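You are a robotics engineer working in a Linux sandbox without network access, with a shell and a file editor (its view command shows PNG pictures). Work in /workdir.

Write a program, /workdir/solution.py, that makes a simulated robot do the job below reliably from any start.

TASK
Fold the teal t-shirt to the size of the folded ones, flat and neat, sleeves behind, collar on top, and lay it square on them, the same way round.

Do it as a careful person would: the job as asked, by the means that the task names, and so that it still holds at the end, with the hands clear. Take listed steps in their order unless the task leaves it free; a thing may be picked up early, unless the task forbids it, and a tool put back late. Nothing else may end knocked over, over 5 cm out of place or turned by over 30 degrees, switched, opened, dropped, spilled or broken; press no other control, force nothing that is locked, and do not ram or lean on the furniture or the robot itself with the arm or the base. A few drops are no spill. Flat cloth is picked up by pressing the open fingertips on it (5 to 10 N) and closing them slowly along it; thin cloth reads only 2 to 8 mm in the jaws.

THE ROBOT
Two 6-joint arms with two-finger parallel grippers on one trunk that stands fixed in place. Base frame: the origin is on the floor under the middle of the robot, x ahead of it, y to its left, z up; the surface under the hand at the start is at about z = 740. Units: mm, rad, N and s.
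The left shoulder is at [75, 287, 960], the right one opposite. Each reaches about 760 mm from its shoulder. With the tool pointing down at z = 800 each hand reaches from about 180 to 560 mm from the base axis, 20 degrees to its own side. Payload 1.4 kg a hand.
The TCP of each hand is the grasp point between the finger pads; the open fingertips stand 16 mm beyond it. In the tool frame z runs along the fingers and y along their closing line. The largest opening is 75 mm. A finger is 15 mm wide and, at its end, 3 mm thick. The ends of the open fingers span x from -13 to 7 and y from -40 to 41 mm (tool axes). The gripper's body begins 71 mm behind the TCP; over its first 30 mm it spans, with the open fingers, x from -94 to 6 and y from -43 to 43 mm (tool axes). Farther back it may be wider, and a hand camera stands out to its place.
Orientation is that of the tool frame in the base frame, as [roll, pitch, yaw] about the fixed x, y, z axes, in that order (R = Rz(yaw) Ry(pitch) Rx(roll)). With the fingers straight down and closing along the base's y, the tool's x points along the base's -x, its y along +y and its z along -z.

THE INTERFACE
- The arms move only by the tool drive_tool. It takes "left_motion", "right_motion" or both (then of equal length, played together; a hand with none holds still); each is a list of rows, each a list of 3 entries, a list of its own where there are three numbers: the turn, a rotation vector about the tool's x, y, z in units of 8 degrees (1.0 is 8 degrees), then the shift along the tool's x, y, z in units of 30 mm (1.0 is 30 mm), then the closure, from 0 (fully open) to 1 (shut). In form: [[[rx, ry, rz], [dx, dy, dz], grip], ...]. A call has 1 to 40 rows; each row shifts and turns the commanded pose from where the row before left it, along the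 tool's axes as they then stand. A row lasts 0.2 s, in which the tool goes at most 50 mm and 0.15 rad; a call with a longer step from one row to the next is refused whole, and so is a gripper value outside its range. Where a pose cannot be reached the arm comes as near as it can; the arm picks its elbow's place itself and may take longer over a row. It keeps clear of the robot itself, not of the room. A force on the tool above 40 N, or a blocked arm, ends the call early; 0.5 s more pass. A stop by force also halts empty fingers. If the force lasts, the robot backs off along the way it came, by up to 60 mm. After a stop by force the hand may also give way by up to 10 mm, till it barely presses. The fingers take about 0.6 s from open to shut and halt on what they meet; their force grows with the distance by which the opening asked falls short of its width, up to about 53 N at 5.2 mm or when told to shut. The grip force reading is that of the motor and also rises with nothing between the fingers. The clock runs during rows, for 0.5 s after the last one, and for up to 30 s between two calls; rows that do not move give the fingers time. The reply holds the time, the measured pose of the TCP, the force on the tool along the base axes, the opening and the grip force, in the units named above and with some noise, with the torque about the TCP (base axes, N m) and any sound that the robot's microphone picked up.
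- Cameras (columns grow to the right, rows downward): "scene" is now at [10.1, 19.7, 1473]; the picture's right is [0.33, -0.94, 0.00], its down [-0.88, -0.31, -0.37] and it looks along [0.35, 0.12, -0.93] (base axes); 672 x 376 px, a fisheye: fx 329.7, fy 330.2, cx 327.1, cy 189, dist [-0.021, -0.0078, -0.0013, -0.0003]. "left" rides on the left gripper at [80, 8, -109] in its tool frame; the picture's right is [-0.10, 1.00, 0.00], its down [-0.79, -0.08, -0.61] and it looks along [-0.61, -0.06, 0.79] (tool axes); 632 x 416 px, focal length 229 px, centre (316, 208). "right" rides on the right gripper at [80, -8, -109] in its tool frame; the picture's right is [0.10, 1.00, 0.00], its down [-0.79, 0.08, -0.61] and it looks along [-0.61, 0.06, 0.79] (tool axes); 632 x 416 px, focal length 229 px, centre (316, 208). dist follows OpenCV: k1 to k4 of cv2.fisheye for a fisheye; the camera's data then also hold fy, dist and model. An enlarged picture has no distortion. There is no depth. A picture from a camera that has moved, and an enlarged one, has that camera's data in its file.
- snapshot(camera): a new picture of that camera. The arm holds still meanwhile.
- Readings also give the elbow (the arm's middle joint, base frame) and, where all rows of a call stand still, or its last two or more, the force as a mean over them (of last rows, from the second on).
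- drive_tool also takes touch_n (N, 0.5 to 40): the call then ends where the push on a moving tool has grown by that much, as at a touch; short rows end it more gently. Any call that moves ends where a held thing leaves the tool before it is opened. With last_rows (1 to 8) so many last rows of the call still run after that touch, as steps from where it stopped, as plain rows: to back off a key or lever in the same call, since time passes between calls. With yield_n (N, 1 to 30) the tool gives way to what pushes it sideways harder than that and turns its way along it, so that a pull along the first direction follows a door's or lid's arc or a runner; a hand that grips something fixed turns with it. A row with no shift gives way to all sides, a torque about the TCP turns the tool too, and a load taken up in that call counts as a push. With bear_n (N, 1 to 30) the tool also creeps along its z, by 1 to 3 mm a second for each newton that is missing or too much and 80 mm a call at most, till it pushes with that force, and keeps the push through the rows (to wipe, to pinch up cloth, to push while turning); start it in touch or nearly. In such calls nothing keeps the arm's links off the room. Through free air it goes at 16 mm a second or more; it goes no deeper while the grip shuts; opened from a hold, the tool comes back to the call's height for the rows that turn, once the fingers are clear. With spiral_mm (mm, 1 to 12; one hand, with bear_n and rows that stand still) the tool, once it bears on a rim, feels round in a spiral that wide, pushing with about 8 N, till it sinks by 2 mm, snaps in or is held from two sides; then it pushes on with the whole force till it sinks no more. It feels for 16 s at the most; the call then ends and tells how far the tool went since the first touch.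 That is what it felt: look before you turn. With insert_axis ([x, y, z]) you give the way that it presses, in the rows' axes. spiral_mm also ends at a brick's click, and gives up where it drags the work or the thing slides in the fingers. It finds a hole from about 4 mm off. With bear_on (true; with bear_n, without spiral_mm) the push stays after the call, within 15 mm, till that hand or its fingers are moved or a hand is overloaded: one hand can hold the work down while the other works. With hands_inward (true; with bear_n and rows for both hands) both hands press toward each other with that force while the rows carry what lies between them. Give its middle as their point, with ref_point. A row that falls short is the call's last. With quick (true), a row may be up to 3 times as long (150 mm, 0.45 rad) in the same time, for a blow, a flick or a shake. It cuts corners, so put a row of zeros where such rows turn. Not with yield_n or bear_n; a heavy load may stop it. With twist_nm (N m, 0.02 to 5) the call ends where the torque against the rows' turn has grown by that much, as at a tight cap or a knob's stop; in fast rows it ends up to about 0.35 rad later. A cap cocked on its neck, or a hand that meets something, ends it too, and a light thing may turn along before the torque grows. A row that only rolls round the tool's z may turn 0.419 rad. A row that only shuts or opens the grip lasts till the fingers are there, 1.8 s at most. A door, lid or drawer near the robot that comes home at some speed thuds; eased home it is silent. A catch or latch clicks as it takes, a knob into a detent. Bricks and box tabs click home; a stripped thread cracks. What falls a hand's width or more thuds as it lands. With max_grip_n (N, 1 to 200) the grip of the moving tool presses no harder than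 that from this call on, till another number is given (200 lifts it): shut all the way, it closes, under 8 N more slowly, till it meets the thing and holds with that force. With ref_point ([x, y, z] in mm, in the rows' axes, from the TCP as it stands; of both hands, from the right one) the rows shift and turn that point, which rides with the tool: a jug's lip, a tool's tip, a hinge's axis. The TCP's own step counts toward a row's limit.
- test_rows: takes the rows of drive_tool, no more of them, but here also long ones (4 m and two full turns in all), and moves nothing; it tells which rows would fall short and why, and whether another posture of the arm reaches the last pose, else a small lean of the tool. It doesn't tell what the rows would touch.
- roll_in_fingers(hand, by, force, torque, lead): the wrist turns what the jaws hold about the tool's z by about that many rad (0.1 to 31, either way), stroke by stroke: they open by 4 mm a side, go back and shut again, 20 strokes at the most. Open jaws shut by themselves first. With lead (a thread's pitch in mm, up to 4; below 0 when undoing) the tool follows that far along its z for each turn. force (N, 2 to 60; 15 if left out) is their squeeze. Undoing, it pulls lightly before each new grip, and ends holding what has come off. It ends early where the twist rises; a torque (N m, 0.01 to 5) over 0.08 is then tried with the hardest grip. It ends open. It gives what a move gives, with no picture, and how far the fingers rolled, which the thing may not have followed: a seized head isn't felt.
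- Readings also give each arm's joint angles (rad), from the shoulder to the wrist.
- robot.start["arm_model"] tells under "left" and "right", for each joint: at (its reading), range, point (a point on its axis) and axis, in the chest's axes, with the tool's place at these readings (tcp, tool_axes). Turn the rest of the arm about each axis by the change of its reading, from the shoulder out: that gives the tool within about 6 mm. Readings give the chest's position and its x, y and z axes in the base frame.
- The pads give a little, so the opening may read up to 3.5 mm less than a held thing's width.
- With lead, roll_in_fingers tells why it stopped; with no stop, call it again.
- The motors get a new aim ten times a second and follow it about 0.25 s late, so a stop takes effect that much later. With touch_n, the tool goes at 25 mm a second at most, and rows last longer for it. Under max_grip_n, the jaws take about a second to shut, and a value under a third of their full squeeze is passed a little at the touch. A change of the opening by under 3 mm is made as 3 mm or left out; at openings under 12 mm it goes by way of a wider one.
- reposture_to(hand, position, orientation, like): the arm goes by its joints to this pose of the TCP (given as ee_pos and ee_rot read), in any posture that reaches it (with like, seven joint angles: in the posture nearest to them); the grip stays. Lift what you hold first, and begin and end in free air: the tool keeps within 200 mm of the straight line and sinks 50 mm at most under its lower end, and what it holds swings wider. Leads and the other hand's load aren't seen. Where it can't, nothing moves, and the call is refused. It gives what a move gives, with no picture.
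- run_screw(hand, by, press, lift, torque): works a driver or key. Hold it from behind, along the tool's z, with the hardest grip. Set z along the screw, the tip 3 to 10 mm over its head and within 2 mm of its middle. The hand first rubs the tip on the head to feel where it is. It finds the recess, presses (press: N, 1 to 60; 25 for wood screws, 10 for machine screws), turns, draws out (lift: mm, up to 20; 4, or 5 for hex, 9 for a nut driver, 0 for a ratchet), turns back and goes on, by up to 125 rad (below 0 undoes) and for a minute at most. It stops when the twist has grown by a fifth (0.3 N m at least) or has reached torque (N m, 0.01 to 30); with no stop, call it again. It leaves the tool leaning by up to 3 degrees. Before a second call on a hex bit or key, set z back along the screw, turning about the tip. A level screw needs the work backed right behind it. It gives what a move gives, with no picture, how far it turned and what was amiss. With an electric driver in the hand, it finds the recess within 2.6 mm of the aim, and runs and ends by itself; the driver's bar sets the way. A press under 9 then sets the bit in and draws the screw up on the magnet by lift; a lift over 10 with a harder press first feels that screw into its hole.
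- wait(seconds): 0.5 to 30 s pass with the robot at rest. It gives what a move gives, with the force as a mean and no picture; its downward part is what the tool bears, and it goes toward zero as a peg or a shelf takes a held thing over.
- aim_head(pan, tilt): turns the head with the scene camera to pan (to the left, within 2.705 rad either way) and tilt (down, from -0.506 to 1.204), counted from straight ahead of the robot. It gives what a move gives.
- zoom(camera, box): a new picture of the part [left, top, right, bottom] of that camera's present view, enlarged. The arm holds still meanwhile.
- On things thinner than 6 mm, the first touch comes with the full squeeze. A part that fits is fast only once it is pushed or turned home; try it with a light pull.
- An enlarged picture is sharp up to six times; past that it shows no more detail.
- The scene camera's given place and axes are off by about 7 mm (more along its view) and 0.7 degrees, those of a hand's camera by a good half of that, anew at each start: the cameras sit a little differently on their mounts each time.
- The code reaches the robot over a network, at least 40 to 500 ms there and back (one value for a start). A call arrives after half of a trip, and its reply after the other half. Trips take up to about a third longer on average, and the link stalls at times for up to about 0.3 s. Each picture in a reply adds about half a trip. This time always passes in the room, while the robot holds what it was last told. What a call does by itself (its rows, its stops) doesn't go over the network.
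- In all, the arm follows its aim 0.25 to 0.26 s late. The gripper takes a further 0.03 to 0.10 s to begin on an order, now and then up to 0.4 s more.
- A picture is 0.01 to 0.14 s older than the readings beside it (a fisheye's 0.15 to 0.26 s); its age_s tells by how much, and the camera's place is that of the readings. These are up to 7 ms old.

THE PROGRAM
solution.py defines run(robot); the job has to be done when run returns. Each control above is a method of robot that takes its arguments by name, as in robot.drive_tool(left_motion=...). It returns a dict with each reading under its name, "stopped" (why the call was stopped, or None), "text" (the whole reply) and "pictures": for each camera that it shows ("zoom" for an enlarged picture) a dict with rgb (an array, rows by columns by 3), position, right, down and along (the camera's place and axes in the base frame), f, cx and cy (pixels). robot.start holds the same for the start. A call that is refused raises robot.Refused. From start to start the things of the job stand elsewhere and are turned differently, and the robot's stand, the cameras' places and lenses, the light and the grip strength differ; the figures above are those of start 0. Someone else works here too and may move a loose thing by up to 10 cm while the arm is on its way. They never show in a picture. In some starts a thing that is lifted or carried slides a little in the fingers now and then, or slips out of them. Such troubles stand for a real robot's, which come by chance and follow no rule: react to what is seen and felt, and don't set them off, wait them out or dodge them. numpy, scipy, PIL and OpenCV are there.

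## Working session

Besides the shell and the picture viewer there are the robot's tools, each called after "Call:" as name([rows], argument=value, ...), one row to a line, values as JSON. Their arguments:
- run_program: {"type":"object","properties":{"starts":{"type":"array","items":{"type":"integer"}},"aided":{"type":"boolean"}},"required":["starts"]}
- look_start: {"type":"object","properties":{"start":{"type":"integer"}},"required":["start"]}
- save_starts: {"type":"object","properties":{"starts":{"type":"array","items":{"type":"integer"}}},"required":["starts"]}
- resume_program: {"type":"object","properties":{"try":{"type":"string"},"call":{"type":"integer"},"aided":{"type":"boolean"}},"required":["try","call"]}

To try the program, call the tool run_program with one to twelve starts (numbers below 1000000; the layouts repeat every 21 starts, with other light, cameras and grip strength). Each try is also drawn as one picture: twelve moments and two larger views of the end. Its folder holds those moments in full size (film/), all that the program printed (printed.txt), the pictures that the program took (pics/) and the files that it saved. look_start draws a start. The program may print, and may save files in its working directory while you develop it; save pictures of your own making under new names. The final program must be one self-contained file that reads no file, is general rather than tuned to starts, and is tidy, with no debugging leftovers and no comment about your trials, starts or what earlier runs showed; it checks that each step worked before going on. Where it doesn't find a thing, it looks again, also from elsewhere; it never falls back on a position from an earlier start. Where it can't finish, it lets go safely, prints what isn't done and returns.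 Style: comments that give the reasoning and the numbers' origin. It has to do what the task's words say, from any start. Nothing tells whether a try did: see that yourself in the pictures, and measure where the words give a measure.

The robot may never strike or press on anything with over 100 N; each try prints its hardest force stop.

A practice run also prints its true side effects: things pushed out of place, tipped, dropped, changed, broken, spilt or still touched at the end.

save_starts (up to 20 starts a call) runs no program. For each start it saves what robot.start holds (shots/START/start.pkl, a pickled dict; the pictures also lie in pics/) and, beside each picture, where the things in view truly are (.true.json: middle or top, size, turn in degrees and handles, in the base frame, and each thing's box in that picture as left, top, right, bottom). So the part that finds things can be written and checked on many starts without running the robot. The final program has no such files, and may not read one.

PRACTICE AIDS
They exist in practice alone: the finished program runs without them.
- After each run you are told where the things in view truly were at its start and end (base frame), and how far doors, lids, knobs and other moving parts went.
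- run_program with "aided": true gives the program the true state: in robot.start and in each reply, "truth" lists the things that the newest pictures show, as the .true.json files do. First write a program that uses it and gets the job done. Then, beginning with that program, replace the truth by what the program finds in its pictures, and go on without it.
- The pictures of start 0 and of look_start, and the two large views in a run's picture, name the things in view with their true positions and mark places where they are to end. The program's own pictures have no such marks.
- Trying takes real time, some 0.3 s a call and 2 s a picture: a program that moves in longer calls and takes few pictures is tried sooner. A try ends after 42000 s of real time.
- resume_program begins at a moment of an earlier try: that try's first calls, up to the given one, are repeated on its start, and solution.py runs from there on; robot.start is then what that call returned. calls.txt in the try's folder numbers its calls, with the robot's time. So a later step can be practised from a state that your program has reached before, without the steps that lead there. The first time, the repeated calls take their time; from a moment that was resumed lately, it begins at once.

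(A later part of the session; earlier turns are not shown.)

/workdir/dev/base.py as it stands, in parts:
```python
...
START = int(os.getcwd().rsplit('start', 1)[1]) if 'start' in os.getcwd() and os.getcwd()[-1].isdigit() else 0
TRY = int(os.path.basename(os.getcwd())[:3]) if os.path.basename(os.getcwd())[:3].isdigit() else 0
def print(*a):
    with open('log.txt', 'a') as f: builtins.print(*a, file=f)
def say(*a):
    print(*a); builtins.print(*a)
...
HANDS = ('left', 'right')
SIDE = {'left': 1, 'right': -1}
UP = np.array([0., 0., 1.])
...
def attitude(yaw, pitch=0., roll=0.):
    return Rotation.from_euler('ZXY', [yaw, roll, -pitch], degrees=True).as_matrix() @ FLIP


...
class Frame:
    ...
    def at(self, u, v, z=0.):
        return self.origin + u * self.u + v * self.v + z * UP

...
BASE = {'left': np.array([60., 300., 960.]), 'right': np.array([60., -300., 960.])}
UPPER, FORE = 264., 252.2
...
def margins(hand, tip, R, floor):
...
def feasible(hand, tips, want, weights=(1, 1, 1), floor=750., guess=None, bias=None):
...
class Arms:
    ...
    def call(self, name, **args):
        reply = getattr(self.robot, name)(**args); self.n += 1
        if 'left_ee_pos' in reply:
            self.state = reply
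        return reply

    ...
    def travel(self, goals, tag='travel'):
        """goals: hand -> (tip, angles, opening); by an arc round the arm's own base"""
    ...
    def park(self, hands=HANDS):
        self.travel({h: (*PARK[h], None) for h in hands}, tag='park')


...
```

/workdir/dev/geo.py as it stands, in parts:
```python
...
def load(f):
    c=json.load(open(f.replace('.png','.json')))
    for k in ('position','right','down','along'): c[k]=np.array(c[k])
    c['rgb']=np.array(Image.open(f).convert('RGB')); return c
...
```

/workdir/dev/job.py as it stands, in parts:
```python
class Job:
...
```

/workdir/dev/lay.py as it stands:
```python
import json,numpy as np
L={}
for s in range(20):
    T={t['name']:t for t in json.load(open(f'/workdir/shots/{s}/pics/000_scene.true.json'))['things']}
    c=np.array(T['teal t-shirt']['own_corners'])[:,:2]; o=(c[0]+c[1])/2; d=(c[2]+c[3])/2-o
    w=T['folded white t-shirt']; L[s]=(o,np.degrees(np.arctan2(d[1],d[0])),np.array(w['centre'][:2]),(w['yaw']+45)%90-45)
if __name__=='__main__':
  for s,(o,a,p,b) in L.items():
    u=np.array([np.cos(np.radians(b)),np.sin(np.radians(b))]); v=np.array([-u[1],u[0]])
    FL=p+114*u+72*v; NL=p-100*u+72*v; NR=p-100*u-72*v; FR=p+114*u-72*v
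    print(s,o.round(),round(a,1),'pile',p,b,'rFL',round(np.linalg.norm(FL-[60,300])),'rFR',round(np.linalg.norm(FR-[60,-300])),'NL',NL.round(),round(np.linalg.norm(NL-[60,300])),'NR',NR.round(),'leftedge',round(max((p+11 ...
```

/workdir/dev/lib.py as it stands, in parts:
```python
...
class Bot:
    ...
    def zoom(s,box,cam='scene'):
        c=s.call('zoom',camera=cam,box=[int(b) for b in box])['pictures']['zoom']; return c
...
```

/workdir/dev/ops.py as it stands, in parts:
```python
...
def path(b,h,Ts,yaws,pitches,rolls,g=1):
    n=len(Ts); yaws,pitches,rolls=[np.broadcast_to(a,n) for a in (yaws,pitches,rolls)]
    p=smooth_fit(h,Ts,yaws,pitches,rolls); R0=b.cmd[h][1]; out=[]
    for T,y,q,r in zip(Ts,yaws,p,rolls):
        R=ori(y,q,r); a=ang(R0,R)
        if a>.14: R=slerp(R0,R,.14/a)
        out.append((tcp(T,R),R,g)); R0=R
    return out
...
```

View /workdir/runs/028_start269/film.png

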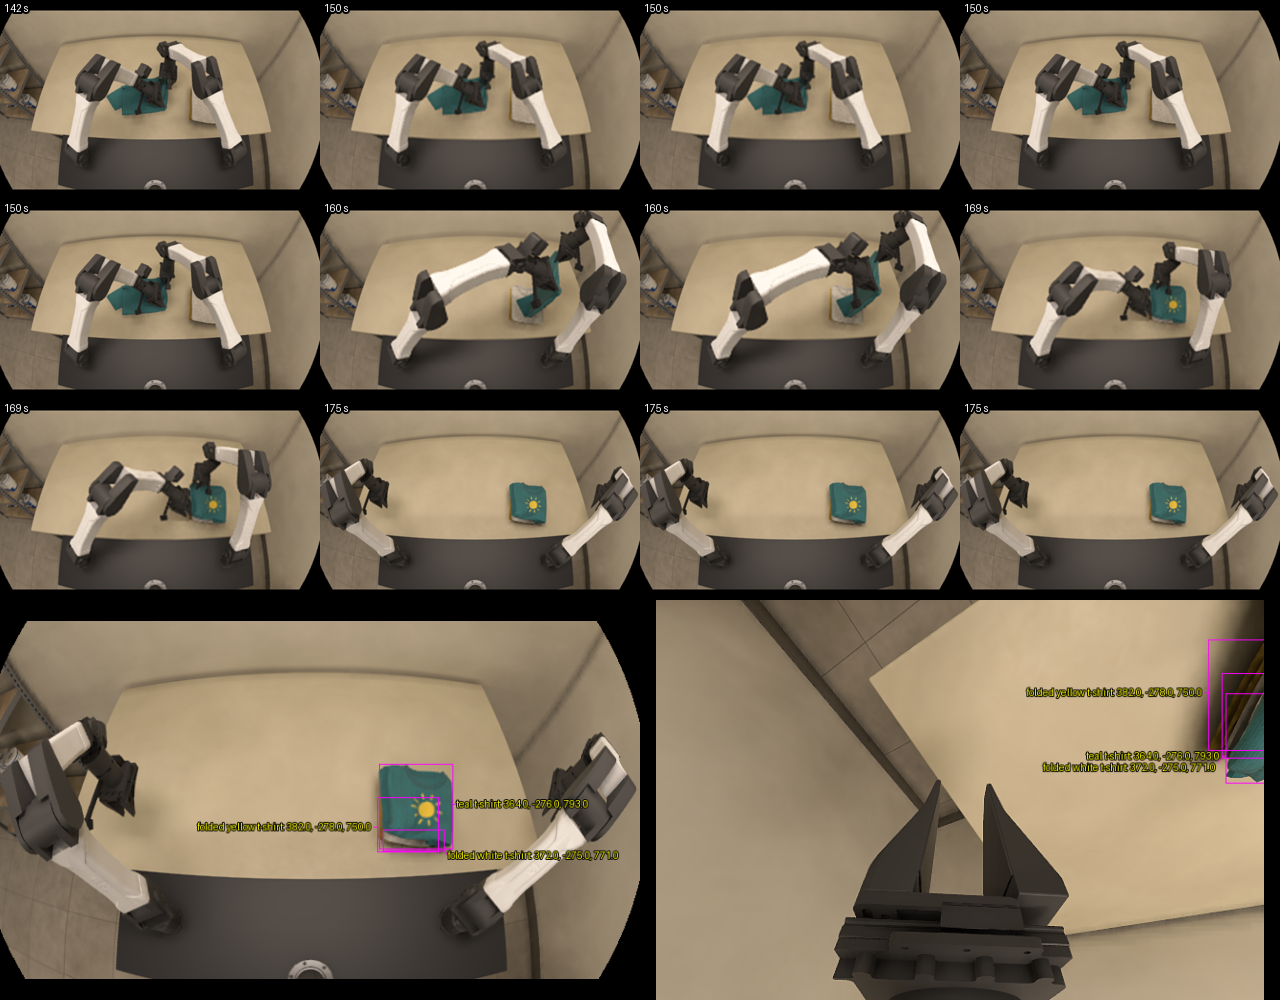

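```bash
cd /workdir && python3 -c "
import cv2,glob,numpy as np
ims=[]
for r in ('027','028'):
    f=sorted(glob.glob(f'runs/{r}_start269/pics/*zoom.png'))[-1]
    im=cv2.imread(f)[100:560,100:560]
    im=(255*np.clip(im/255.*1.5,0,1)**.9).astype(np.uint8)
    ims.append(cv2.resize(im,None,fx=1.8,fy=1.8,interpolation=cv2.INTER_CUBIC))
cv2.imwrite('pics/sheet.png',np.hstack(ims))
"; cat runs/024_start269/log.txt | cut -c1-260
```

```text
  TRUE white [ 372. -275.] -9 yellow (array([10.3, -1.4]), -11) teal [ 39.1 385.9] neck [237.9 428.5] own [-152.  175.] [-222.  500.] [100. 657.] [204. 163.] corners [-222.  500.] [-152.  175.] [204. 163.] [100. 657.] top 748.0 open 1.0
  pile [ 360.  -271.9    0. ] -8.1 [211.7 172.3]
  plate 162.5
  frame [237.7  83.8   0. ] 2.6 tip [324.4 255.3] top 434.0
  table edge 186.0 goal 239.05 shift [1.4 0.  0. ]
  frame [235.5  90.5   0. ] 3.0 tip [ 328.2 -255.7] top 436.0
   reg d[-1.3 -1.3  1.3] r[-1.5 -1.1 -3.8] miss 0.14 n243 sd[1.1 1.3 3.7][0.6 0.5 0.3] sun[]
   landed left [ 0.1 -0.2  0.4] [ 3.4  0.1 -0.2] [ 3. -0.  0.]
[10 t=28] PINCH | l 279,-61,745 a3,-1,1 e0,0,0 r0,0,0 F2,-0,10 w2.6
   crept [-3.   5.   0.1]
   reg d[-15.2   5.2  -1.3] r[-2.2  1.  -2.5] miss 0.15 n183 sd[1.3 1.  1.8][0.4 0.9 0.6] sun[]
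   landed right [ 6.   2.3 -1.1] [ 3.  15.7  0.4] [ 3.  15.   0.1]
[17 t=48] PINCH | r 581,-123,741 a4,17,2 e0,0,0 r0,0,0 F-6,-0,9 w3.4
   crept [ 7.4  7.6 -1.6]
  frame [243.  36.   0.] 0.0 tip [325.5 254.1] top 431.0
  hem u -1 431 v -96:165 -98:166 -96:166 -96:254 -95:129
   reg d[ -2.  -20.2   5.5] r[ 1.6 -4.  -3.1] miss 0.15 n242 sd[1.3 2.4 4.5][1.  0.7 0.6] sun[]
   reg d[ -2.2 -14.8   2.6] r[-2.4 -0.9 -2. ] miss 0.19 n196 sd[2.2 3.  4. ][0.6 0.4 0.7] sun[]
   landed left [2.5 1.1 2.6] [-90.8  22.7   0.6] [-90.  22.   0.]
   landed right [2.  4.9 5.4] [90.2 23.4 -0.6] [90. 22.  0.]
[34 t=94] PINCH | l 258,179,747 a-91,23,2 e0,0,0 r0,0,0 F2,1,8 w1.6 | r 262,-28,750 a90,25,-2 e0,0,0 r0,0,0 F-1,-2,10 w4.8
   crept [ 5.9 -3.7 -0.4] [6.8 8.2 0.1]
[35 t=97] up | l 240,187,940 a-90,24,-1 e1,2,-4 r1,1,0 F1,-1,-2 w1.6 | r 242,-39,938 a90,38,1 e3,-1,-6 r-2,1,-0 F0,-0,-2 w4.8
  collar [ 7.5 -1.6 -1.6] n 186 fit [0.3 0.6]
[38 t=103] over | l 499,185,781 a-91,22,-0 e-13,2,-14 r0,3,1 F-0,1,-2 w1.6 | r 495,-40,783 a88,22,0 e-8,-10,-12 r-2,2,-1 F-3,-1,1 w4.8
  TRUE white [ 372. -275.] -9 yellow (array([10.3, -1.4]), -11) teal [ 11.4 350.1] neck [128.  336.2] own [133. 293.] [ 44. 489.] [ 11. 576.] [ 34. 362.] corners [-83. 515.] [-66. 217.] [128. 235.] [ 11. 576.] top 779.0 open 0.44
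  pile [ 359.8 -271.1    0. ] -8.9 [211.2 172.9]
  shift [0. 0. 0.] 4
  piece [323.6 -52.    0. ] -3.3 len 219.0 span 348.0 edge [-0.6  0.6  0.1 -0.5 -0.2 -0.3  0.7]
   reg d[-5.3 -4.2  0.4] r[-0.2 -2.  -3.4] miss 0.19 n224 sd[2.2 3.3 3.9][1.1 1.1 0.8] sun[]
   landed left [-1.8  0.5 -2.4] [-2.9 -0.7  5.1] [-3.3 -0.   5. ]
[50 t=131] PINCH | l 345,-42,749 a-3,-2,5 e0,0,0 r0,0,0 F1,0,10 w7.0
   crept [-3.   1.4  1.9]
   reg d[-8.6  8.8  1.2] r[0.6 0.7 2.3] miss 0.34 n79 sd[5.5 2.2 4.4][2.6 2.5 1. ] sun[]
   landed right [-0.5  1.3 -1.2] [-2.8 -0.2  5.6] [-3.3 -0.   5. ]
[58 t=150] PINCH | r 483,-42,749 a-3,0,8 e0,0,0 r0,0,0 F-1,1,9 w6.8
   crept [2.7 7.9 1.4]
  clear True
   track up [-1.5  2.5 -2. ] [-4.1  6.  -7.4]
[60 t=155] up | l 296,-127,1065 a-12,-5,-50 e2,-2,-5 r-2,-3,0 F-3,2,-2 w6.2 | r 428,-145,1060 a-10,16,9 e-4,6,-7 r-2,1,0 F-2,1,-1 w6.2
  TRUE white [ 372. -275.] -9 yellow (array([10.3, -1.4]), -11) teal [-17.7 130.8] neck [ 87.8 117.2] own [100. 117.] [ 81. 141.] [-26. 159.] [  9. 135.] corners [-104.  122.] [107. 114.] [102. 127.] [-121.  172.] top 1088.0 open 0.09
   track across [-2.1  3.7 -2.1] [-5.6  1.7  2.3]
   track across [1.3 0.1 0.1] [-1.6  3.8  3.7]
[63 t=159] across | l 272,-303,1047 a-6,-0,-58 e1,2,-5 r-1,-2,0 F-1,4,-2 w6.2 | r 404,-320,1051 a-10,12,0 e-9,9,1 r-1,1,-1 F-2,1,1 w6.2
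  TRUE white [ 372. -275.] -9 yellow (array([10.3, -1.4]), -11) teal [-11.2 -38.2] neck [ 95.1 -50.7] own [105. -54.] [ 92. -12.] [ 0. 55.] [ 16. -34.] corners [-100.  -59.] [113. -57.] [90. -7.] [-112.    3.] top 1079.0 open 0.13
   track down [ 2.9 -1.5  1.7] [-3.2 -1.2  5.2]
[65 t=161] down | l 265,-359,962 a-5,1,-59 e4,0,-2 r-1,-2,0 F-1,5,-1 w6.2 | r 393,-379,965 a-10,-1,-2 e-10,6,6 r-1,2,-1 F-1,1,1 w6.2
  TRUE white [ 372. -275.] -9 yellow (array([10.3, -1.4]), -11) teal [-12.4 -88. ] neck [  91.1 -115.2] own [  97. -110.] [ 93. -41.] [ 1. 53.] [ 11. -93.] corners [ -97. -117.] [ 112. -116.] [ 93. -34.] [-100.    5.] top 987.0 open 0.2
   track arc [ 3.9 -3.7 -8.6] [ 0.6 -3.7 -2.6]
   track arc [ 2.3 -2.   4.4] [-0.5 -2.5 -0.3]
[69 t=167] laid | l 286,-214,839 a-10,-9,-48 e9,-7,-5 r-1,-3,2 F-3,3,1 w6.2 | r 418,-235,836 a-9,-0,-1 e-7,-3,-3 r-2,1,1 F2,0,-0 w6.2
  TRUE white [ 372. -275.] -9 yellow (array([10.3, -1.4]), -11) teal [-10.6  -3.7] neck [ 96.2 -19.2] own [103.  33.] [ 94. -42.] [ 1. 53.] [ 10. -22.] corners [-118.  -77.] [  78. -104.] [106.  47.] [-96.  61.] top 858.0 open 0.23
  packet top 111.0 bottom -116.0 far [-100.  114.] mid [-98. 113.] near [-89. 109.] sun [[-14.  -8.]]
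  TRUE white [ 372. -275.] -9 yellow (array([10.3, -1.4]), -11) teal [-11.1   6.3] neck [ 96.  -18.2] own [103.  59.] [ 94. -42.] [ 1. 53.] [ 10. -22.] corners [-118.  -78.] [  78. -104.] [102. 101.] [-91.  99.] top 822.0 open 0.3
real 1381 [2.6, 3.4, 1.6, 4.8, 7.0, 6.8]
```

View /workdir/pics/sheet.png

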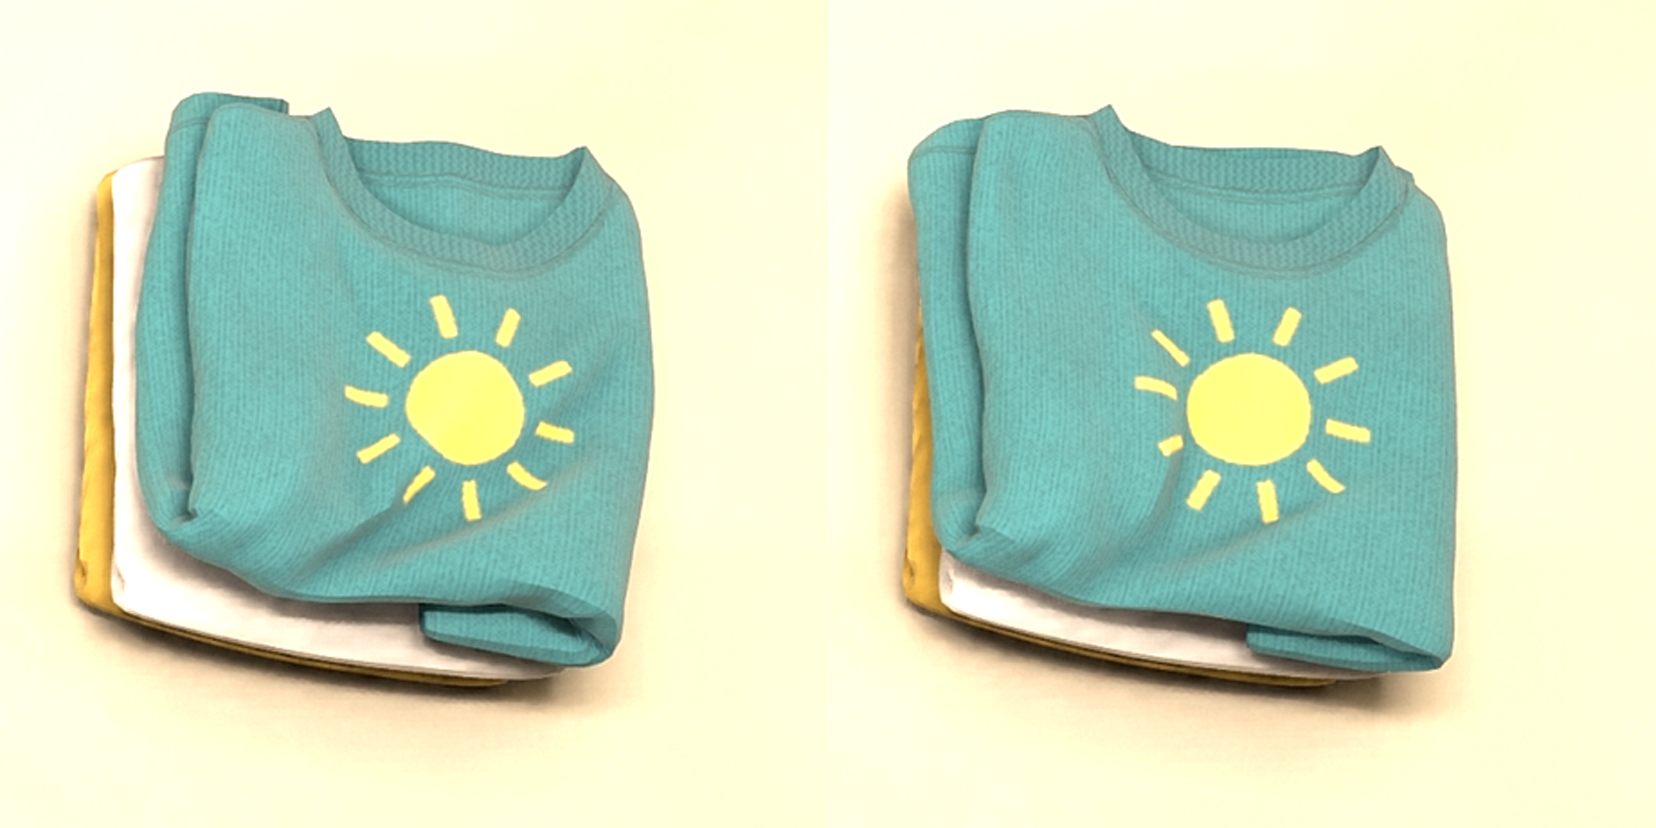

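```bash
cd /workdir
python3 dev/coll.py; python3 - <<'E'
import pickle,collections,re
cmd,out=pickle.load(open('/workdir/runs/007_start0/coll.pkl','rb'))
print(len(out))
c=collections.Counter(re.sub(r'[\d.]+','#',r) for p,r in out)
for k,v in c.most_common(8): print(v,k[:500])
print([r for p,r in out if 'other arm' in r][:3])
E
grep -h -A3 -B3 '!' runs/024_start{252,257,264,265}/log.txt | cut -c1-250; sed -n 1,200p dev/lib.py | grep -n -A25 'def ik'
```

```text
469 0.3304904051172708
[69.8 34.3 20.  35.4 15.1 22.3 -5.4  6.2] 0.07249466950959488 [ 6.4  6.8  7.   7.5 15.4 27.4 32.5 43.1] [-53.9 -38.9 -37.6 -35.1 -34.3 -29.7 -29.3 -19. ]
0.583756345177665 0.20304568527918782 [15.  16.1 16.9 17.2 19.4 20.7 20.9 30.2] [-11.7  -6.2  -6.2  -4.3  -4.3  -1.    3.8   4.5]
[ 38.2 142.4 103.7  88.4  71.   30.2 155.3  49.4]
[ 38.2 143.3  96.1  80.7  75.3  26.3  20.9  31. ]
[ 38.2 161.3 112.4  97.   69.7  30.6 133.9  20.7]
[ 38.2 146.9 105.5  90.1  82.8  38.7  19.4  49.5]
[ 38.2 124.9  82.3  67.   65.4  26.3  17.2  40.9]
[ 38.2 140.4 102.8  87.5  79.6  30.6  16.9  26.8]
700
396 every row is in reach
137 left hand would fall short: row # (row #: the arm would meet the other arm; short by # mm and # rad; another posture of the arm reaches the last pose)
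right hand would fall short: row # (row #: the arm would meet the other arm; short by # mm and # rad; another posture of the arm reaches the last pose)
58 right hand would fall short: row # (row #: the arm would meet the robot's body; short by # mm and # rad; no clear posture reaches the last pose from here)
37 right hand would fall short: row # (row #: the arm would meet the robot's body; short by # mm and # rad; no clear posture reaches the last pose from here; it does with the tool turned by [-#, #, -#] rad about the base axes)
16 right hand would fall short: row # (row #: the arm would meet the robot's body; short by # mm and # rad; no clear posture reaches the last pose from here; it does with the tool turned by [#, #, -#] rad about the base axes)
15 right hand would fall short: row # (row #: the arm would meet the robot's body; short by # mm and # rad; no clear posture reaches the last pose from here; it does with the tool turned by [-#, #, #] rad about the base axes)
8 right hand would fall short: row # (row #: the arm would meet the robot's body; short by # mm and # rad; no clear posture reaches the last pose from here; it does with the tool turned by [#, #, #] rad about the base axes)
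8 left hand would fall short: row # (row #: the arm would meet the other arm; short by # mm and # rad; another posture of the arm reaches the last pose)
['left hand would fall short: row 1 (row 1: the arm would meet the other arm; short by 22.0 mm and 0.087 rad; another posture of the arm reaches the last pose)\nright hand would fall short: row 1 (row 1: the arm would meet the other arm; short by 34.0 mm and 0.052 rad; another posture of the arm reaches the last pose)', 'left hand would fall short: row 1 (row 1: the arm would meet the other arm; short by 143.0 mm and 0.314 rad; another posture of the arm reaches the last pose)\nright hand would fall short: row 1 (row 1: the arm would meet the other arm; short by 116.0 mm and 0.227 rad; another posture of the arm reaches the last pose)', 'left hand would fall short: row 1 (row 1: the arm would meet the other arm; short by 25.0 mm and 0.087 rad; another posture of the arm reaches the last pose)\nright hand would fall short: row 1 (row 1: the arm would meet the other arm; short by 18.0 mm and 0.052 rad; another posture of the arm reaches the last pose)']
  TRUE white [ 321. -308.] 15 yellow (array([12.8,  9. ]), 12) teal [-17.3 140.3] neck [ 79.1 117.5] own [ 98. 118.] [107. 143.] [-66. 160.] [  8. 157.] corners [-115.  185.] [-102.  132.] [103. 105.] [107. 152.] top 1088.0 open 0.1
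   track across [ 0.8 -1.1  1. ] [-1.5  2.8  1.7]
[79 t=178] across | l 248,-360,1046 a16,-4,-59 e2,8,-5 r1,-2,-0 F2,-1,2 w5.6 | r 387,-330,1048 a14,8,-4 e-6,6,-1 r-0,2,-1 F-5,1,-2 w4.5
    ! left hand out of reach, approached as far as the arm can: row 8 (row 8: the arm would meet the other arm; short by 6.0 mm and 0.017 rad)
TROUBLE a move was cut short across
real 1237 [3.5, 1.8, 2.8, 3.5, 5.9, 4.5]
--
[73 t=150] PINCH | l 382,-87,752 a-1,6,4 e0,0,0 r0,0,0 F-4,5,10 w6.0
   crept [ 6.9 -3.1  0.2]
[75 t=156] over | r 533,-93,855 a-2,12,8 e5,-5,51 r2,-3,-1 F-5,-2,-1 w44.6
    ! right hand out of reach, approached as far as the arm can: row 17 (row 17: the arm would meet the other arm; short by 4.0 mm and 0.0 rad)
TROUBLE a move was cut short over
real 1004 [4.1, 2.4, 1.9, 3.8, 6.0]
--
[23 t=53] PINCH | r 569,-154,744 a1,8,1 e0,0,0 r0,0,0 F-0,2,10 w2.3
   crept [0.9 6.5 0. ]
[26 t=59] fold | l 280,-25,793 a-1,-10,-34 e2,-10,14 r1,-0,1 F2,-1,-0 w2.1 | r 566,3,840 a-3,20,12 e-3,-40,61 r-3,0,1 F2,1,1 w2.3
    ! right hand out of reach, approached as far as the arm can: row 15 (row 15: the arm would meet the other arm; short by 12.0 mm and 0.017 rad)
TROUBLE a move was cut short fold
real 428 [2.3, 2.3]
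--
[72 t=161] PINCH | l 368,-15,751 a-3,-0,5 e0,0,0 r0,0,0 F-1,2,10 w7.1
   crept [1.5 2.7 1.7]
[74 t=168] over | r 510,-25,850 a-2,14,8 e0,-1,46 r1,-3,1 F-1,-1,2 w44.9
    ! right hand out of reach, approached as far as the arm can: row 20 (row 20: the arm would meet the other arm; short by 22.0 mm and 0.017 rad)
TROUBLE a move was cut short over
real 1016 [2.4, 3.9, 4.1, 4.8, 7.1]
97:def ik(h,P,R):
98-    "returns joint angles and the smallest margin (rad; reach counted 200 mm per rad)"
99-    x,z=R[:,0],R[:,2]
100-    Y=np.asarray(P,float)-166.3*z-44*x-BASE[h]
101-    az=np.arctan2(Y[1],Y[0]); er=np.array([np.cos(az),np.sin(az),0]); et=np.array([-er[1],er[0],0])
102-    pitch=np.arctan2(z@er,z[2])%(2*np.pi)
103-    side=np.arcsin(np.clip(z@et,-1,1))
104-    wr,wz=Y@er-74*np.sin(pitch)-20,Y[2]-74*np.cos(pitch)
105-    D=np.hypot(wr,wz); L1,L2=264,252.2
106-    el=np.arccos(np.clip((D*D-L1*L1-L2*L2)/(2*L1*L2),-1,1))
107-    q1=np.arctan2(wr,wz)-np.arctan2(L2*np.sin(el),L1+L2*np.cos(el))
108-    q3=el+np.arctan2(60,245); q4=pitch-q1-q3
109-    x0=np.cos(pitch)*er-np.sin(pitch)*np.array([0,0,1.])
110-    roll=np.arctan2(np.cross(x0,x)@z,x0@x)
111-    m=min((L1+L2-D)/200,1.536-abs(q4),2.059-abs(roll),1.536-abs(side),3.054-q3,2.059-q1,q1+1.536)
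112-    return np.array([az,q1,q3,q4,side,roll]),m
113-def tcp(T,R): return np.asarray(T,float)-16*R[:,2]
114-def fit(h,T,yaw,pitch=0,roll=0,need=0.07):
115-    best=None
116-    for d in sorted(range(-60,61,2),key=abs):
117-        if not -55<=pitch+d<=42: continue
118-        R=ori(yaw,pitch+d,roll); m=ik(h,tcp(T,R),R)[1]
119-        if m>=need: return pitch+d
120-        if best is None or m>best[0]: best=(m,pitch+d)
121-    print('  nofit',h,T,yaw,best); return best[1]
122-def tp(h,T,yaw,pitch=0,roll=0,g=None):
```

```bash
cd /workdir && python3 dev/lay.py; python3 - <<'E'
import pickle,glob
s=pickle.load(open(sorted(glob.glob('/workdir/shots/*/start.pkl'))[0],'rb'))
import pprint; pprint.pprint(s['arm_model'],width=200,compact=True)
E
```

```text
0 [190. -12.] 3.0 pile [ 336. -409.] 17.0 rFL 708 rFR 431 NL [ 219. -369.] 688 NR [ 261. -507.] leftedge -285
1 [190.  38.] 3.0 pile [ 289. -291.] -3.0 rFL 629 rFR 346 NL [ 193. -214.] 531 NR [ 185. -358.] leftedge -190
2 [190. -12.] 3.0 pile [ 340. -376.] -18.0 rFL 763 rFR 408 NL [ 267. -277.] 613 NR [ 223. -414.] leftedge -250
3 [216. -22.] 2.9 pile [ 410. -454.] 14.0 rFL 792 rFR 517 NL [ 296. -408.] 746 NR [ 330. -548.] leftedge -334
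4 [272.  90.] 6.8 pile [ 415. -307.] -3.0 rFL 718 rFR 473 NL [ 319. -230.] 590 NR [ 311. -374.] leftedge -206
5 [190. -62.] 3.0 pile [ 306. -453.] 15.0 rFL 736 rFR 422 NL [ 191. -409.] 721 NR [ 228. -548.] leftedge -332
6 [190. -12.] 3.0 pile [ 353. -408.] -15.0 rFL 790 rFR 437 NL [ 275. -313.] 649 NR [ 238. -452.] leftedge -287
7 [296. 120.] 3.1 pile [ 458. -290.] -13.0 rFL 757 rFR 500 NL [ 377. -197.] 590 NR [ 344. -338.] leftedge -172
8 [290.  38.] 3.1 pile [ 478. -333.] 18.0 rFL 731 rFR 553 NL [ 361. -295.] 667 NR [ 405. -432.] leftedge -207
9 [290.  38.] 3.1 pile [ 481. -329.] -13.0 rFL 801 rFR 531 NL [ 400. -236.] 635 NR [ 367. -377.] leftedge -211
10 [276.  94.] 8.0 pile [ 467. -352.] 2.0 rFL 775 rFR 537 NL [ 365. -284.] 658 NR [ 370. -427.] leftedge -253
11 [220.  52.] -0.8 pile [ 337. -369.] -8.0 rFL 732 rFR 411 NL [ 248. -284.] 613 NR [ 228. -426.] leftedge -259
12 [190.  38.] 3.0 pile [ 409. -367.] 9.0 rFL 733 rFR 488 NL [ 299. -312.] 657 NR [ 321. -454.] leftedge -255
13 [190.  88.] 3.0 pile [ 276. -231.] 2.0 rFL 561 rFR 332 NL [ 174. -163.] 476 NR [ 179. -306.] leftedge -132
14 [180.  50.] 0.8 pile [ 304. -371.] -12.0 rFL 726 rFR 378 NL [ 221. -280.] 602 NR [ 191. -421.] leftedge -254
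15 [234. -61.] 2.5 pile [ 362. -482.] 13.0 rFL 793 rFR 485 NL [ 248. -434.] 758 NR [ 281. -575.] leftedge -364
16 [240. -12.] 3.0 pile [ 381. -400.] 5.0 rFL 752 rFR 470 NL [ 275. -337.] 672 NR [ 288. -480.] leftedge -295
17 [240.  88.] 3.0 pile [ 372. -275.] -9.0 rFL 680 rFR 418 NL [ 284. -188.] 537 NR [ 262. -330.] leftedge -163
18 [190. -12.] 3.0 pile [ 287. -370.] -4.0 rFL 698 rFR 368 NL [ 192. -291.] 606 NR [ 182. -435.] leftedge -267
19 [186. -69.] 4.6 pile [ 324. -491.] 11.0 rFL 787 rFR 458 NL [ 212. -439.] 755 NR [ 240. -581.] leftedge -376
{'left': {'at': [0.70651, 0.16808, 0.0, 1.56329, 1.40412, 1.57254, 0.69569],
          'axis': [[0.0, 0.0, -1.0], [0.6492, 0.7607, 0.0], [0.0, 0.0, 0.0], [0.6492, 0.7607, 0.0], [0.6492, 0.7607, 0.0], [0.7606, -0.6491, 0.0062], [-0.0058, 0.0027, 1.0]],
          'point': [[60.0, 300.0, -40.9], [75.2, 287.0, 0.0], [75.2, 287.0, 0.0], [108.8, 258.3, 260.3], [300.0, 95.1, 280.3], [330.5, 69.2, 206.6], [300.6, 94.7, 171.1]],
          'range': [[-2.58309, 3.01942], [-1.53589, 2.05949], [0.0, 0.0], [0.03491, 3.05433], [-1.53589, 1.53589], [0.03491, 3.10669], [-2.05949, 2.05949]],
          'slides': [False, False, False, False, False, False, False],
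          'tcp': [257.4, 94.9, 39.8],
          'tool_axes': [[-0.9999, 0.0107, -0.0058], [0.0107, 0.9999, -0.0027], [0.0058, -0.0027, -1.0]]},
 'right': {'at': [0.35867, 0.34697, 0.0, 1.52472, 1.26344, 1.56416, 0.34907],
           'axis': [[0.0, 0.0, 1.0], [-0.351, 0.9364, 0.0], [0.0, 0.0, 0.0], [-0.351, 0.9364, 0.0], [-0.351, 0.9364, 0.0], [-0.9363, -0.351, -0.0065], [0.0037, 0.0085, -1.0]],
           'point': [[60.0, -300.0, -40.9], [78.7, -293.0, 0.0], [78.7, -293.0, 0.0], [162.8, -261.4, 248.3], [398.5, -173.1, 233.0], [436.0, -159.0, 159.2], [399.1, -172.6, 123.7]],
           'range': [[-2.58309, 3.01942], [-1.53589, 2.05949], [0.0, 0.0], [0.03491, 3.05433], [-1.53589, 1.53589], [0.03491, 3.10669], [-2.05949, 2.05949]],
           'slides': [False, False, False, False, False, False, False],
           'tcp': [355.6, -171.9, -7.5],
           'tool_axes': [[-0.9999, -0.0096, -0.0038], [-0.0096, 0.9999, 0.0085], [0.0037, 0.0085, -1.0]]}}
```

```bash
cd /workdir && cat dev/mk.sh && cat > dev/x9.py <<'E'


def run(robot):
    import pickle
    j = Job(robot); a = j.arms
    a.park()
    a.travel({'left': (np.array([330., 60., 930.]), (0, 0, -40), 10), 'right': (np.array([470., -500., 930.]), (0, 10, 10), 10)})
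    rng = np.random.default_rng(START); U = rng.uniform
    out = []; t0 = time.time()
    while len(out) < 600 and time.time() - t0 < 450:
        yaw = U(-18, 18); z = rng.choice([U(745, 830), U(830, 1070)])
        L = np.array([U(240, 400), U(-380, 30), z]); f = Frame(L, yaw)
        sp = rng.choice([U(110, 180), U(110, 180), U(180, 330)])
        aL = feasible('left', [L], (yaw + U(-10, 10), U(-20, 20), U(-62, -20)))
        dz = U(0, 60) * (rng.random() < .4)
        P0, P1 = f.at(sp, -170, z + dz), f.at(sp, 120, z + dz)
        aR = feasible('right', [P0, P1], (yaw + U(-15, 15), U(-20, 20), U(-5, 40)))
        RL, RR = attitude(*aL), attitude(*aR)
        if margins('left', L, RL, 750).min() < -.005 or min(margins('right', P, RR, 750).min() for P in (P0, P1)) < -.005: continue
        rows = a.rows({'left': [(L, RL, None)] * 2, 'right': [(P0, RR, None), (P1, RR, None)]}, 1000, 3)[0]
        text = a.call('test_rows', **{h + '_motion': rows[h] for h in HANDS})['text']
        out.append((L, RL, P0, P1, RR, text))
    pickle.dump(out, open('coll.pkl', 'wb')); say(len(out), a.state['left_joint angles'] if 'left_joint angles' in a.state else list(a.state))
E
sh dev/mk.sh dev/x9.py
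```

```text
#!/bin/bash
cd /workdir; cat dev/base.py dev/job.py "$@" > solution.py; python3 -m py_compile solution.py
```

Call:
run_program(starts=[0,1])

```text
start 0: the program ran to its end; ended at 42 s after 602 calls; force stops 0; side effects: none; picture: runs/029_start0/film.png
truly, at the start (base frame, mm): teal t-shirt middle [421.0, 0.0, 742.0], its own corners (two of the hem, then the upper outer ends) [[199.0, -178.0, 742.0], [181.0, 154.0, 742.0], [523.0, 258.0, 743.0], [549.0, -246.0, 743.0]], the middle of its top edge [624.0, 11.0, 742.0], 100% lying open; folded white t-shirt middle [336.0, -409.0, 771.0], turned -73.0 degrees; folded yellow t-shirt middle [346.0, -398.0, 750.0], turned -75.0 degrees
truly, at the end (base frame, mm): teal t-shirt middle [421.0, 0.0, 742.0], its own corners (two of the hem, then the upper outer ends) [[199.0, -178.0, 742.0], [181.0, 154.0, 742.0], [523.0, 258.0, 743.0], [549.0, -246.0, 743.0]], the middle of its top edge [624.0, 11.0, 742.0], 100% lying open; folded white t-shirt middle [336.0, -409.0, 771.0], turned -73.0 degrees; folded yellow t-shirt middle [346.0, -398.0, 750.0], turned -75.0 degrees
600 [0.377, 0.213, 0.0, 1.922, 0.724, 0.942, 0.464]

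start 1: the program ran to its end; ended at 201 s after 602 calls; force stops 0; side effects: none; picture: runs/029_start1/film.png
truly, at the start (base frame, mm): teal t-shirt middle [421.0, 50.0, 742.0], its own corners (two of the hem, then the upper outer ends) [[199.0, -128.0, 742.0], [181.0, 205.0, 742.0], [523.0, 309.0, 743.0], [549.0, -196.0, 743.0]], the middle of its top edge [624.0, 61.0, 742.0], 100% lying open; folded white t-shirt middle [289.0, -291.0, 771.0], turned -93.0 degrees; folded yellow t-shirt middle [299.0, -290.0, 750.0], turned -95.0 degrees
truly, at the end (base frame, mm): teal t-shirt middle [421.0, 50.0, 742.0], its own corners (two of the hem, then the upper outer ends) [[199.0, -128.0, 742.0], [181.0, 205.0, 742.0], [523.0, 309.0, 743.0], [549.0, -196.0, 743.0]], the middle of its top edge [624.0, 61.0, 742.0], 100% lying open; folded white t-shirt middle [289.0, -291.0, 771.0], turned -93.0 degrees; folded yellow t-shirt middle [299.0, -290.0, 750.0], turned -95.0 degrees
600 [0.377, 0.222, 0.0, 1.909, 0.726, 0.942, 0.463]
```

```bash
cd /workdir && python3 - <<'E'
import pickle,collections,re,numpy as np
out=sum((pickle.load(open(f'runs/029_start{k}/coll.pkl','rb')) for k in (0,1)),[])
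c=collections.Counter(re.sub(r'short by [\d.]+ mm and [\d.]+ rad','S',o[-1]) for o in out)
for k,v in c.most_common(10): print(v,k[:330].replace('\n',' // '))
sh=[float(m.group(1)) for o in out for m in [re.search(r'right hand would fall short: row 2 .*?short by ([\d.]+) mm',o[-1])] if m]
print(len(sh),collections.Counter(sh).most_common(15))
E
```

```text
632 every row is in reach
520 right hand would fall short: row 2 (row 2: the arm would meet the other arm; S; another posture of the arm reaches the last pose)
6 right hand would fall short: row 2 (row 2: the arm would meet the other arm; S; no clear posture reaches the last pose from here)
3 right hand would fall short: row 1 (row 1: joint 4 at its end (1 is at the shoulder); S; another posture of the arm reaches the last pose)
3 right hand would fall short: row 1, 2 (row 1: joint 4 at its end (1 is at the shoulder); S; another posture of the arm reaches the last pose)
2 left hand would fall short: row 1, 2 (row 1: the arm would meet the other arm; S; another posture of the arm reaches the last pose) // right hand would fall short: row 2 (row 2: the arm would meet the other arm; S; another posture of the arm reaches the last pose)
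1 right hand would fall short: row 2 (row 2: the arm would meet the other arm; S; no clear posture reaches the last pose from here; it does with the tool turned by [0.175, 0.157, 0.105] rad about the base axes)
1 right hand would fall short: row 2 (row 2: the arm would meet the other arm; S; no clear posture reaches the last pose from here; it does with the tool turned by [0.0, -0.175, -0.192] rad about the base axes)
1 right hand would fall short: row 2 (row 2: the arm would meet the other arm; S; no clear posture reaches the last pose from here; it does with the tool turned by [0.122, -0.227, -0.052] rad about the base axes)
1 right hand would fall short: row 2 (row 2: the arm would meet the other arm; S; no clear posture reaches the last pose from here; it does with the tool turned by [0.175, 0.192, 0.087] rad about the base axes)
561 [(22.0, 13), (49.0, 12), (17.0, 12), (11.0, 10), (31.0, 10), (12.0, 10), (28.0, 10), (32.0, 10), (13.0, 10), (9.0, 9), (30.0, 9), (39.0, 8), (26.0, 8), (16.0, 8), (62.0, 8)]
```

```bash
cd /workdir && cat > dev/coll2.py <<'E'
import sys,pickle,re; sys.path.insert(0,'dev')
import numpy as np
exec(open('dev/base.py').read().replace("def print(*a):","def _p(*a):"))
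def frames(h,tip,R):
    x,z=R[:,0],R[:,2]; P=tip-16*z
    Y=P-166.3*z-44*x; d0=Y-BASE[h]; er=np.array([d0[0],d0[1],0])/np.hypot(*d0[:2]); et=np.cross(UP,er)
    p=np.arctan2(z@er,z[2])%(2*np.pi)
    wr,wz=d0@er-74*np.sin(p)-20,d0[2]-74*np.cos(p); D=np.hypot(wr,wz)
    el=np.arccos(np.clip((D*D-UPPER**2-FORE**2)/(2*UPPER*FORE),-1,1)); q1=np.arctan2(wr,wz)-np.arctan2(FORE*np.sin(el),UPPER+FORE*np.cos(el))
    d=lambda a:np.sin(a)*er+np.cos(a)*UP
    F=lambda a:np.stack([np.cross(et,d(a)),et,d(a)],1)
    W=Y-74*d(p); x0=F(p)[:,0]
    out=np.zeros((4,3,4))
    out[0]=np.c_[F(q1+el+np.arctan2(60,245)),W]; out[1]=np.c_[F(p),Y]; out[2]=np.c_[np.stack([x0,np.cross(z,x0),z],1),Y]
    out[3]=np.c_[R*[1,SIDE[h],1],P]
    return out
S0=[(0,0,0,0,36),(0,0,0,-60,32),(0,0,0,-120,32),(0,0,0,-180,32),(1,0,0,-74,34),(1,-40,0,-40,26),(1,-50,0,0,32),(1,-70,0,0,30),(2,0,0,0,34),(2,0,0,35,34),
    (3,-44,0,-120,34),(3,-75,28,-88,20),(3,-75,-28,-88,20),(3,-12,28,-88,20),(3,-12,-28,-88,20),(3,-44,0,-85,28),(3,85,28,-112,18),(3,85,-12,-112,18),(3,45,5,-112,14),(3,100,8,-125,15),(3,-10,0,-45,18),(3,-3,0,0,10),(3,-94,0,-88,15),(3,10,0,-110,15)]
link=np.array([s[0] for s in S0]); X0=np.array([s[1:] for s in S0],float)
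def world(F,X): return np.einsum('...kij,kj->...ki',F[...,link,:,:],np.c_[X[:,:3],np.ones(len(X))])
def gap(FL,FR,X):
    A,B=world(FL,X),world(FR,X); V=A[...,:,None,:]-B[...,None,:,:]; D=np.linalg.norm(V,axis=-1)
    return D-X[:,3][:,None]-X[:,3][None],V/D[...,None]
def clearance(L,RL,P,RR,who=False):
    G=gap(frames('left',L,RL),frames('right',P,RR),X)[0]
    return (G.min(),np.unravel_index(G.argmin(),G.shape)) if who else G.min()
try: X=np.load('dev/spheres.npy')
except Exception: X=X0
if __name__=='__main__':
    out=sum((pickle.load(open(f'runs/029_start{k}/coll.pkl','rb')) for k in (0,1)),[])
    FL=[];FR=[];y=[]
    for L,RL,P0,P1,RR,t in out:
        m=re.match(r'right hand would fall short: row 2 \(row 2: the arm would meet the other arm; short by ([\d.]+) mm',t)
        if m: e=1-float(m.group(1))/290; ts=[(e,1),(max(e-.12,0),0)]
        elif t.startswith('every'): ts=[(1,0),(.85,0),(.7,0)]
        else: continue
        for e,k in ts: FL.append(frames('left',L,RL)); FR.append(frames('right',P0+(P1-P0)*e,RR)); y.append(k)
    FL,FR,y=np.array(FL),np.array(FR),np.array(y); X=X0.copy()
    keep=(y==1)|(gap(FL,FR,X)[0].min((1,2))<45); FL,FR,y=FL[keep],FR[keep],y[keep]; print(len(y),y.sum())
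    m=v=0*X
    for it in range(700):
        G,N=gap(FL,FR,X); T=max(6*(1-it/500),.7); g=G.min((1,2)); Wt=np.exp(-(G-g[:,None,None])/T); Wt/=Wt.sum((1,2),keepdims=True)
        e=np.clip(np.where(y==1,g,np.minimum(g,0)),-5,5); Wt*=e[:,None,None]
        gr=np.zeros_like(X); gr[:,3]=-Wt.sum((0,1))-Wt.sum((0,2))
        gr[:,:3]=np.einsum('nki,nkij->kj',np.einsum('nab,nabi->nai',Wt,N),FL[:,link,:,:3])-np.einsum('nki,nkij->kj',np.einsum('nab,nabi->nbi',Wt,N),FR[:,link,:,:3])
        gr+=(X-X0)*.15
        m=.9*m+.1*gr; v=.99*v+.01*gr**2; X-=.6*(1-it/750)*m/(np.sqrt(v/(1-.99**(it+1)))+1e-3)
    print(np.percentile(g[y==1],[1,5,25,50,75,95,99]),np.sort(g[y==0])[:10]); np.save('dev/spheres.npy',X)
    import collections; pr=collections.Counter(tuple(int(i) for i in np.unravel_index(k.argmin(),k.shape)) for k in G[y==1]); print(pr.most_common(15))
    for i,(l,x) in enumerate(zip(link,X)): print(i,l,x.round())
E
time python3 dev/coll2.py
```

```text
2649 559
[-5.9 -3.7 -1.3  0.1  1.6  4.3  8.5] [-9.7 -6.4 -5.4 -4.8 -4.4 -4.1 -3.7 -3.6 -3.3 -3.2]
[((7, 14), 79), ((7, 9), 45), ((7, 19), 42), ((7, 23), 36), ((9, 19), 36), ((7, 8), 31), ((7, 17), 31), ((6, 19), 29), ((7, 4), 26), ((7, 18), 21), ((9, 17), 18), ((6, 14), 12), ((7, 0), 11), ((6, 18), 10), ((5, 4), 10)]
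0 0 [-7. -3. -2. 42.]
1 0 [ -2.  -6. -50.  35.]
2 0 [  -2.   -1. -122.   26.]
3 0 [  13.   30. -226.   57.]
4 1 [-12.  -4. -59.  45.]
5 1 [-75.  10. -31.  32.]
6 1 [-48. -10.  12.  27.]
7 1 [-78.  -7.   7.  33.]
8 2 [  8. -10.   3.  29.]
9 2 [-5. -2. 25. 25.]
10 3 [ -44.    5. -135.   18.]
11 3 [-80.  27. -96.   9.]
12 3 [-56. -27. -77.   5.]
13 3 [-15.  31. -92.  12.]
14 3 [ -8. -27. -77.   8.]
15 3 [-42.   6. -86.   8.]
16 3 [  83.   45. -116.    3.]
17 3 [  79.    1. -115.    2.]
18 3 [  54.    9. -122.    4.]
19 3 [  94.    3. -129.    3.]
20 3 [ -7.  -1. -41.   7.]
21 3 [ -6. -21.  -9.   9.]
22 3 [-103.   -5.  -72.    6.]
23 3 [  19.    8. -119.    5.]
real	0m44.109s
user	0m39.499s
sys	0m4.738s
```

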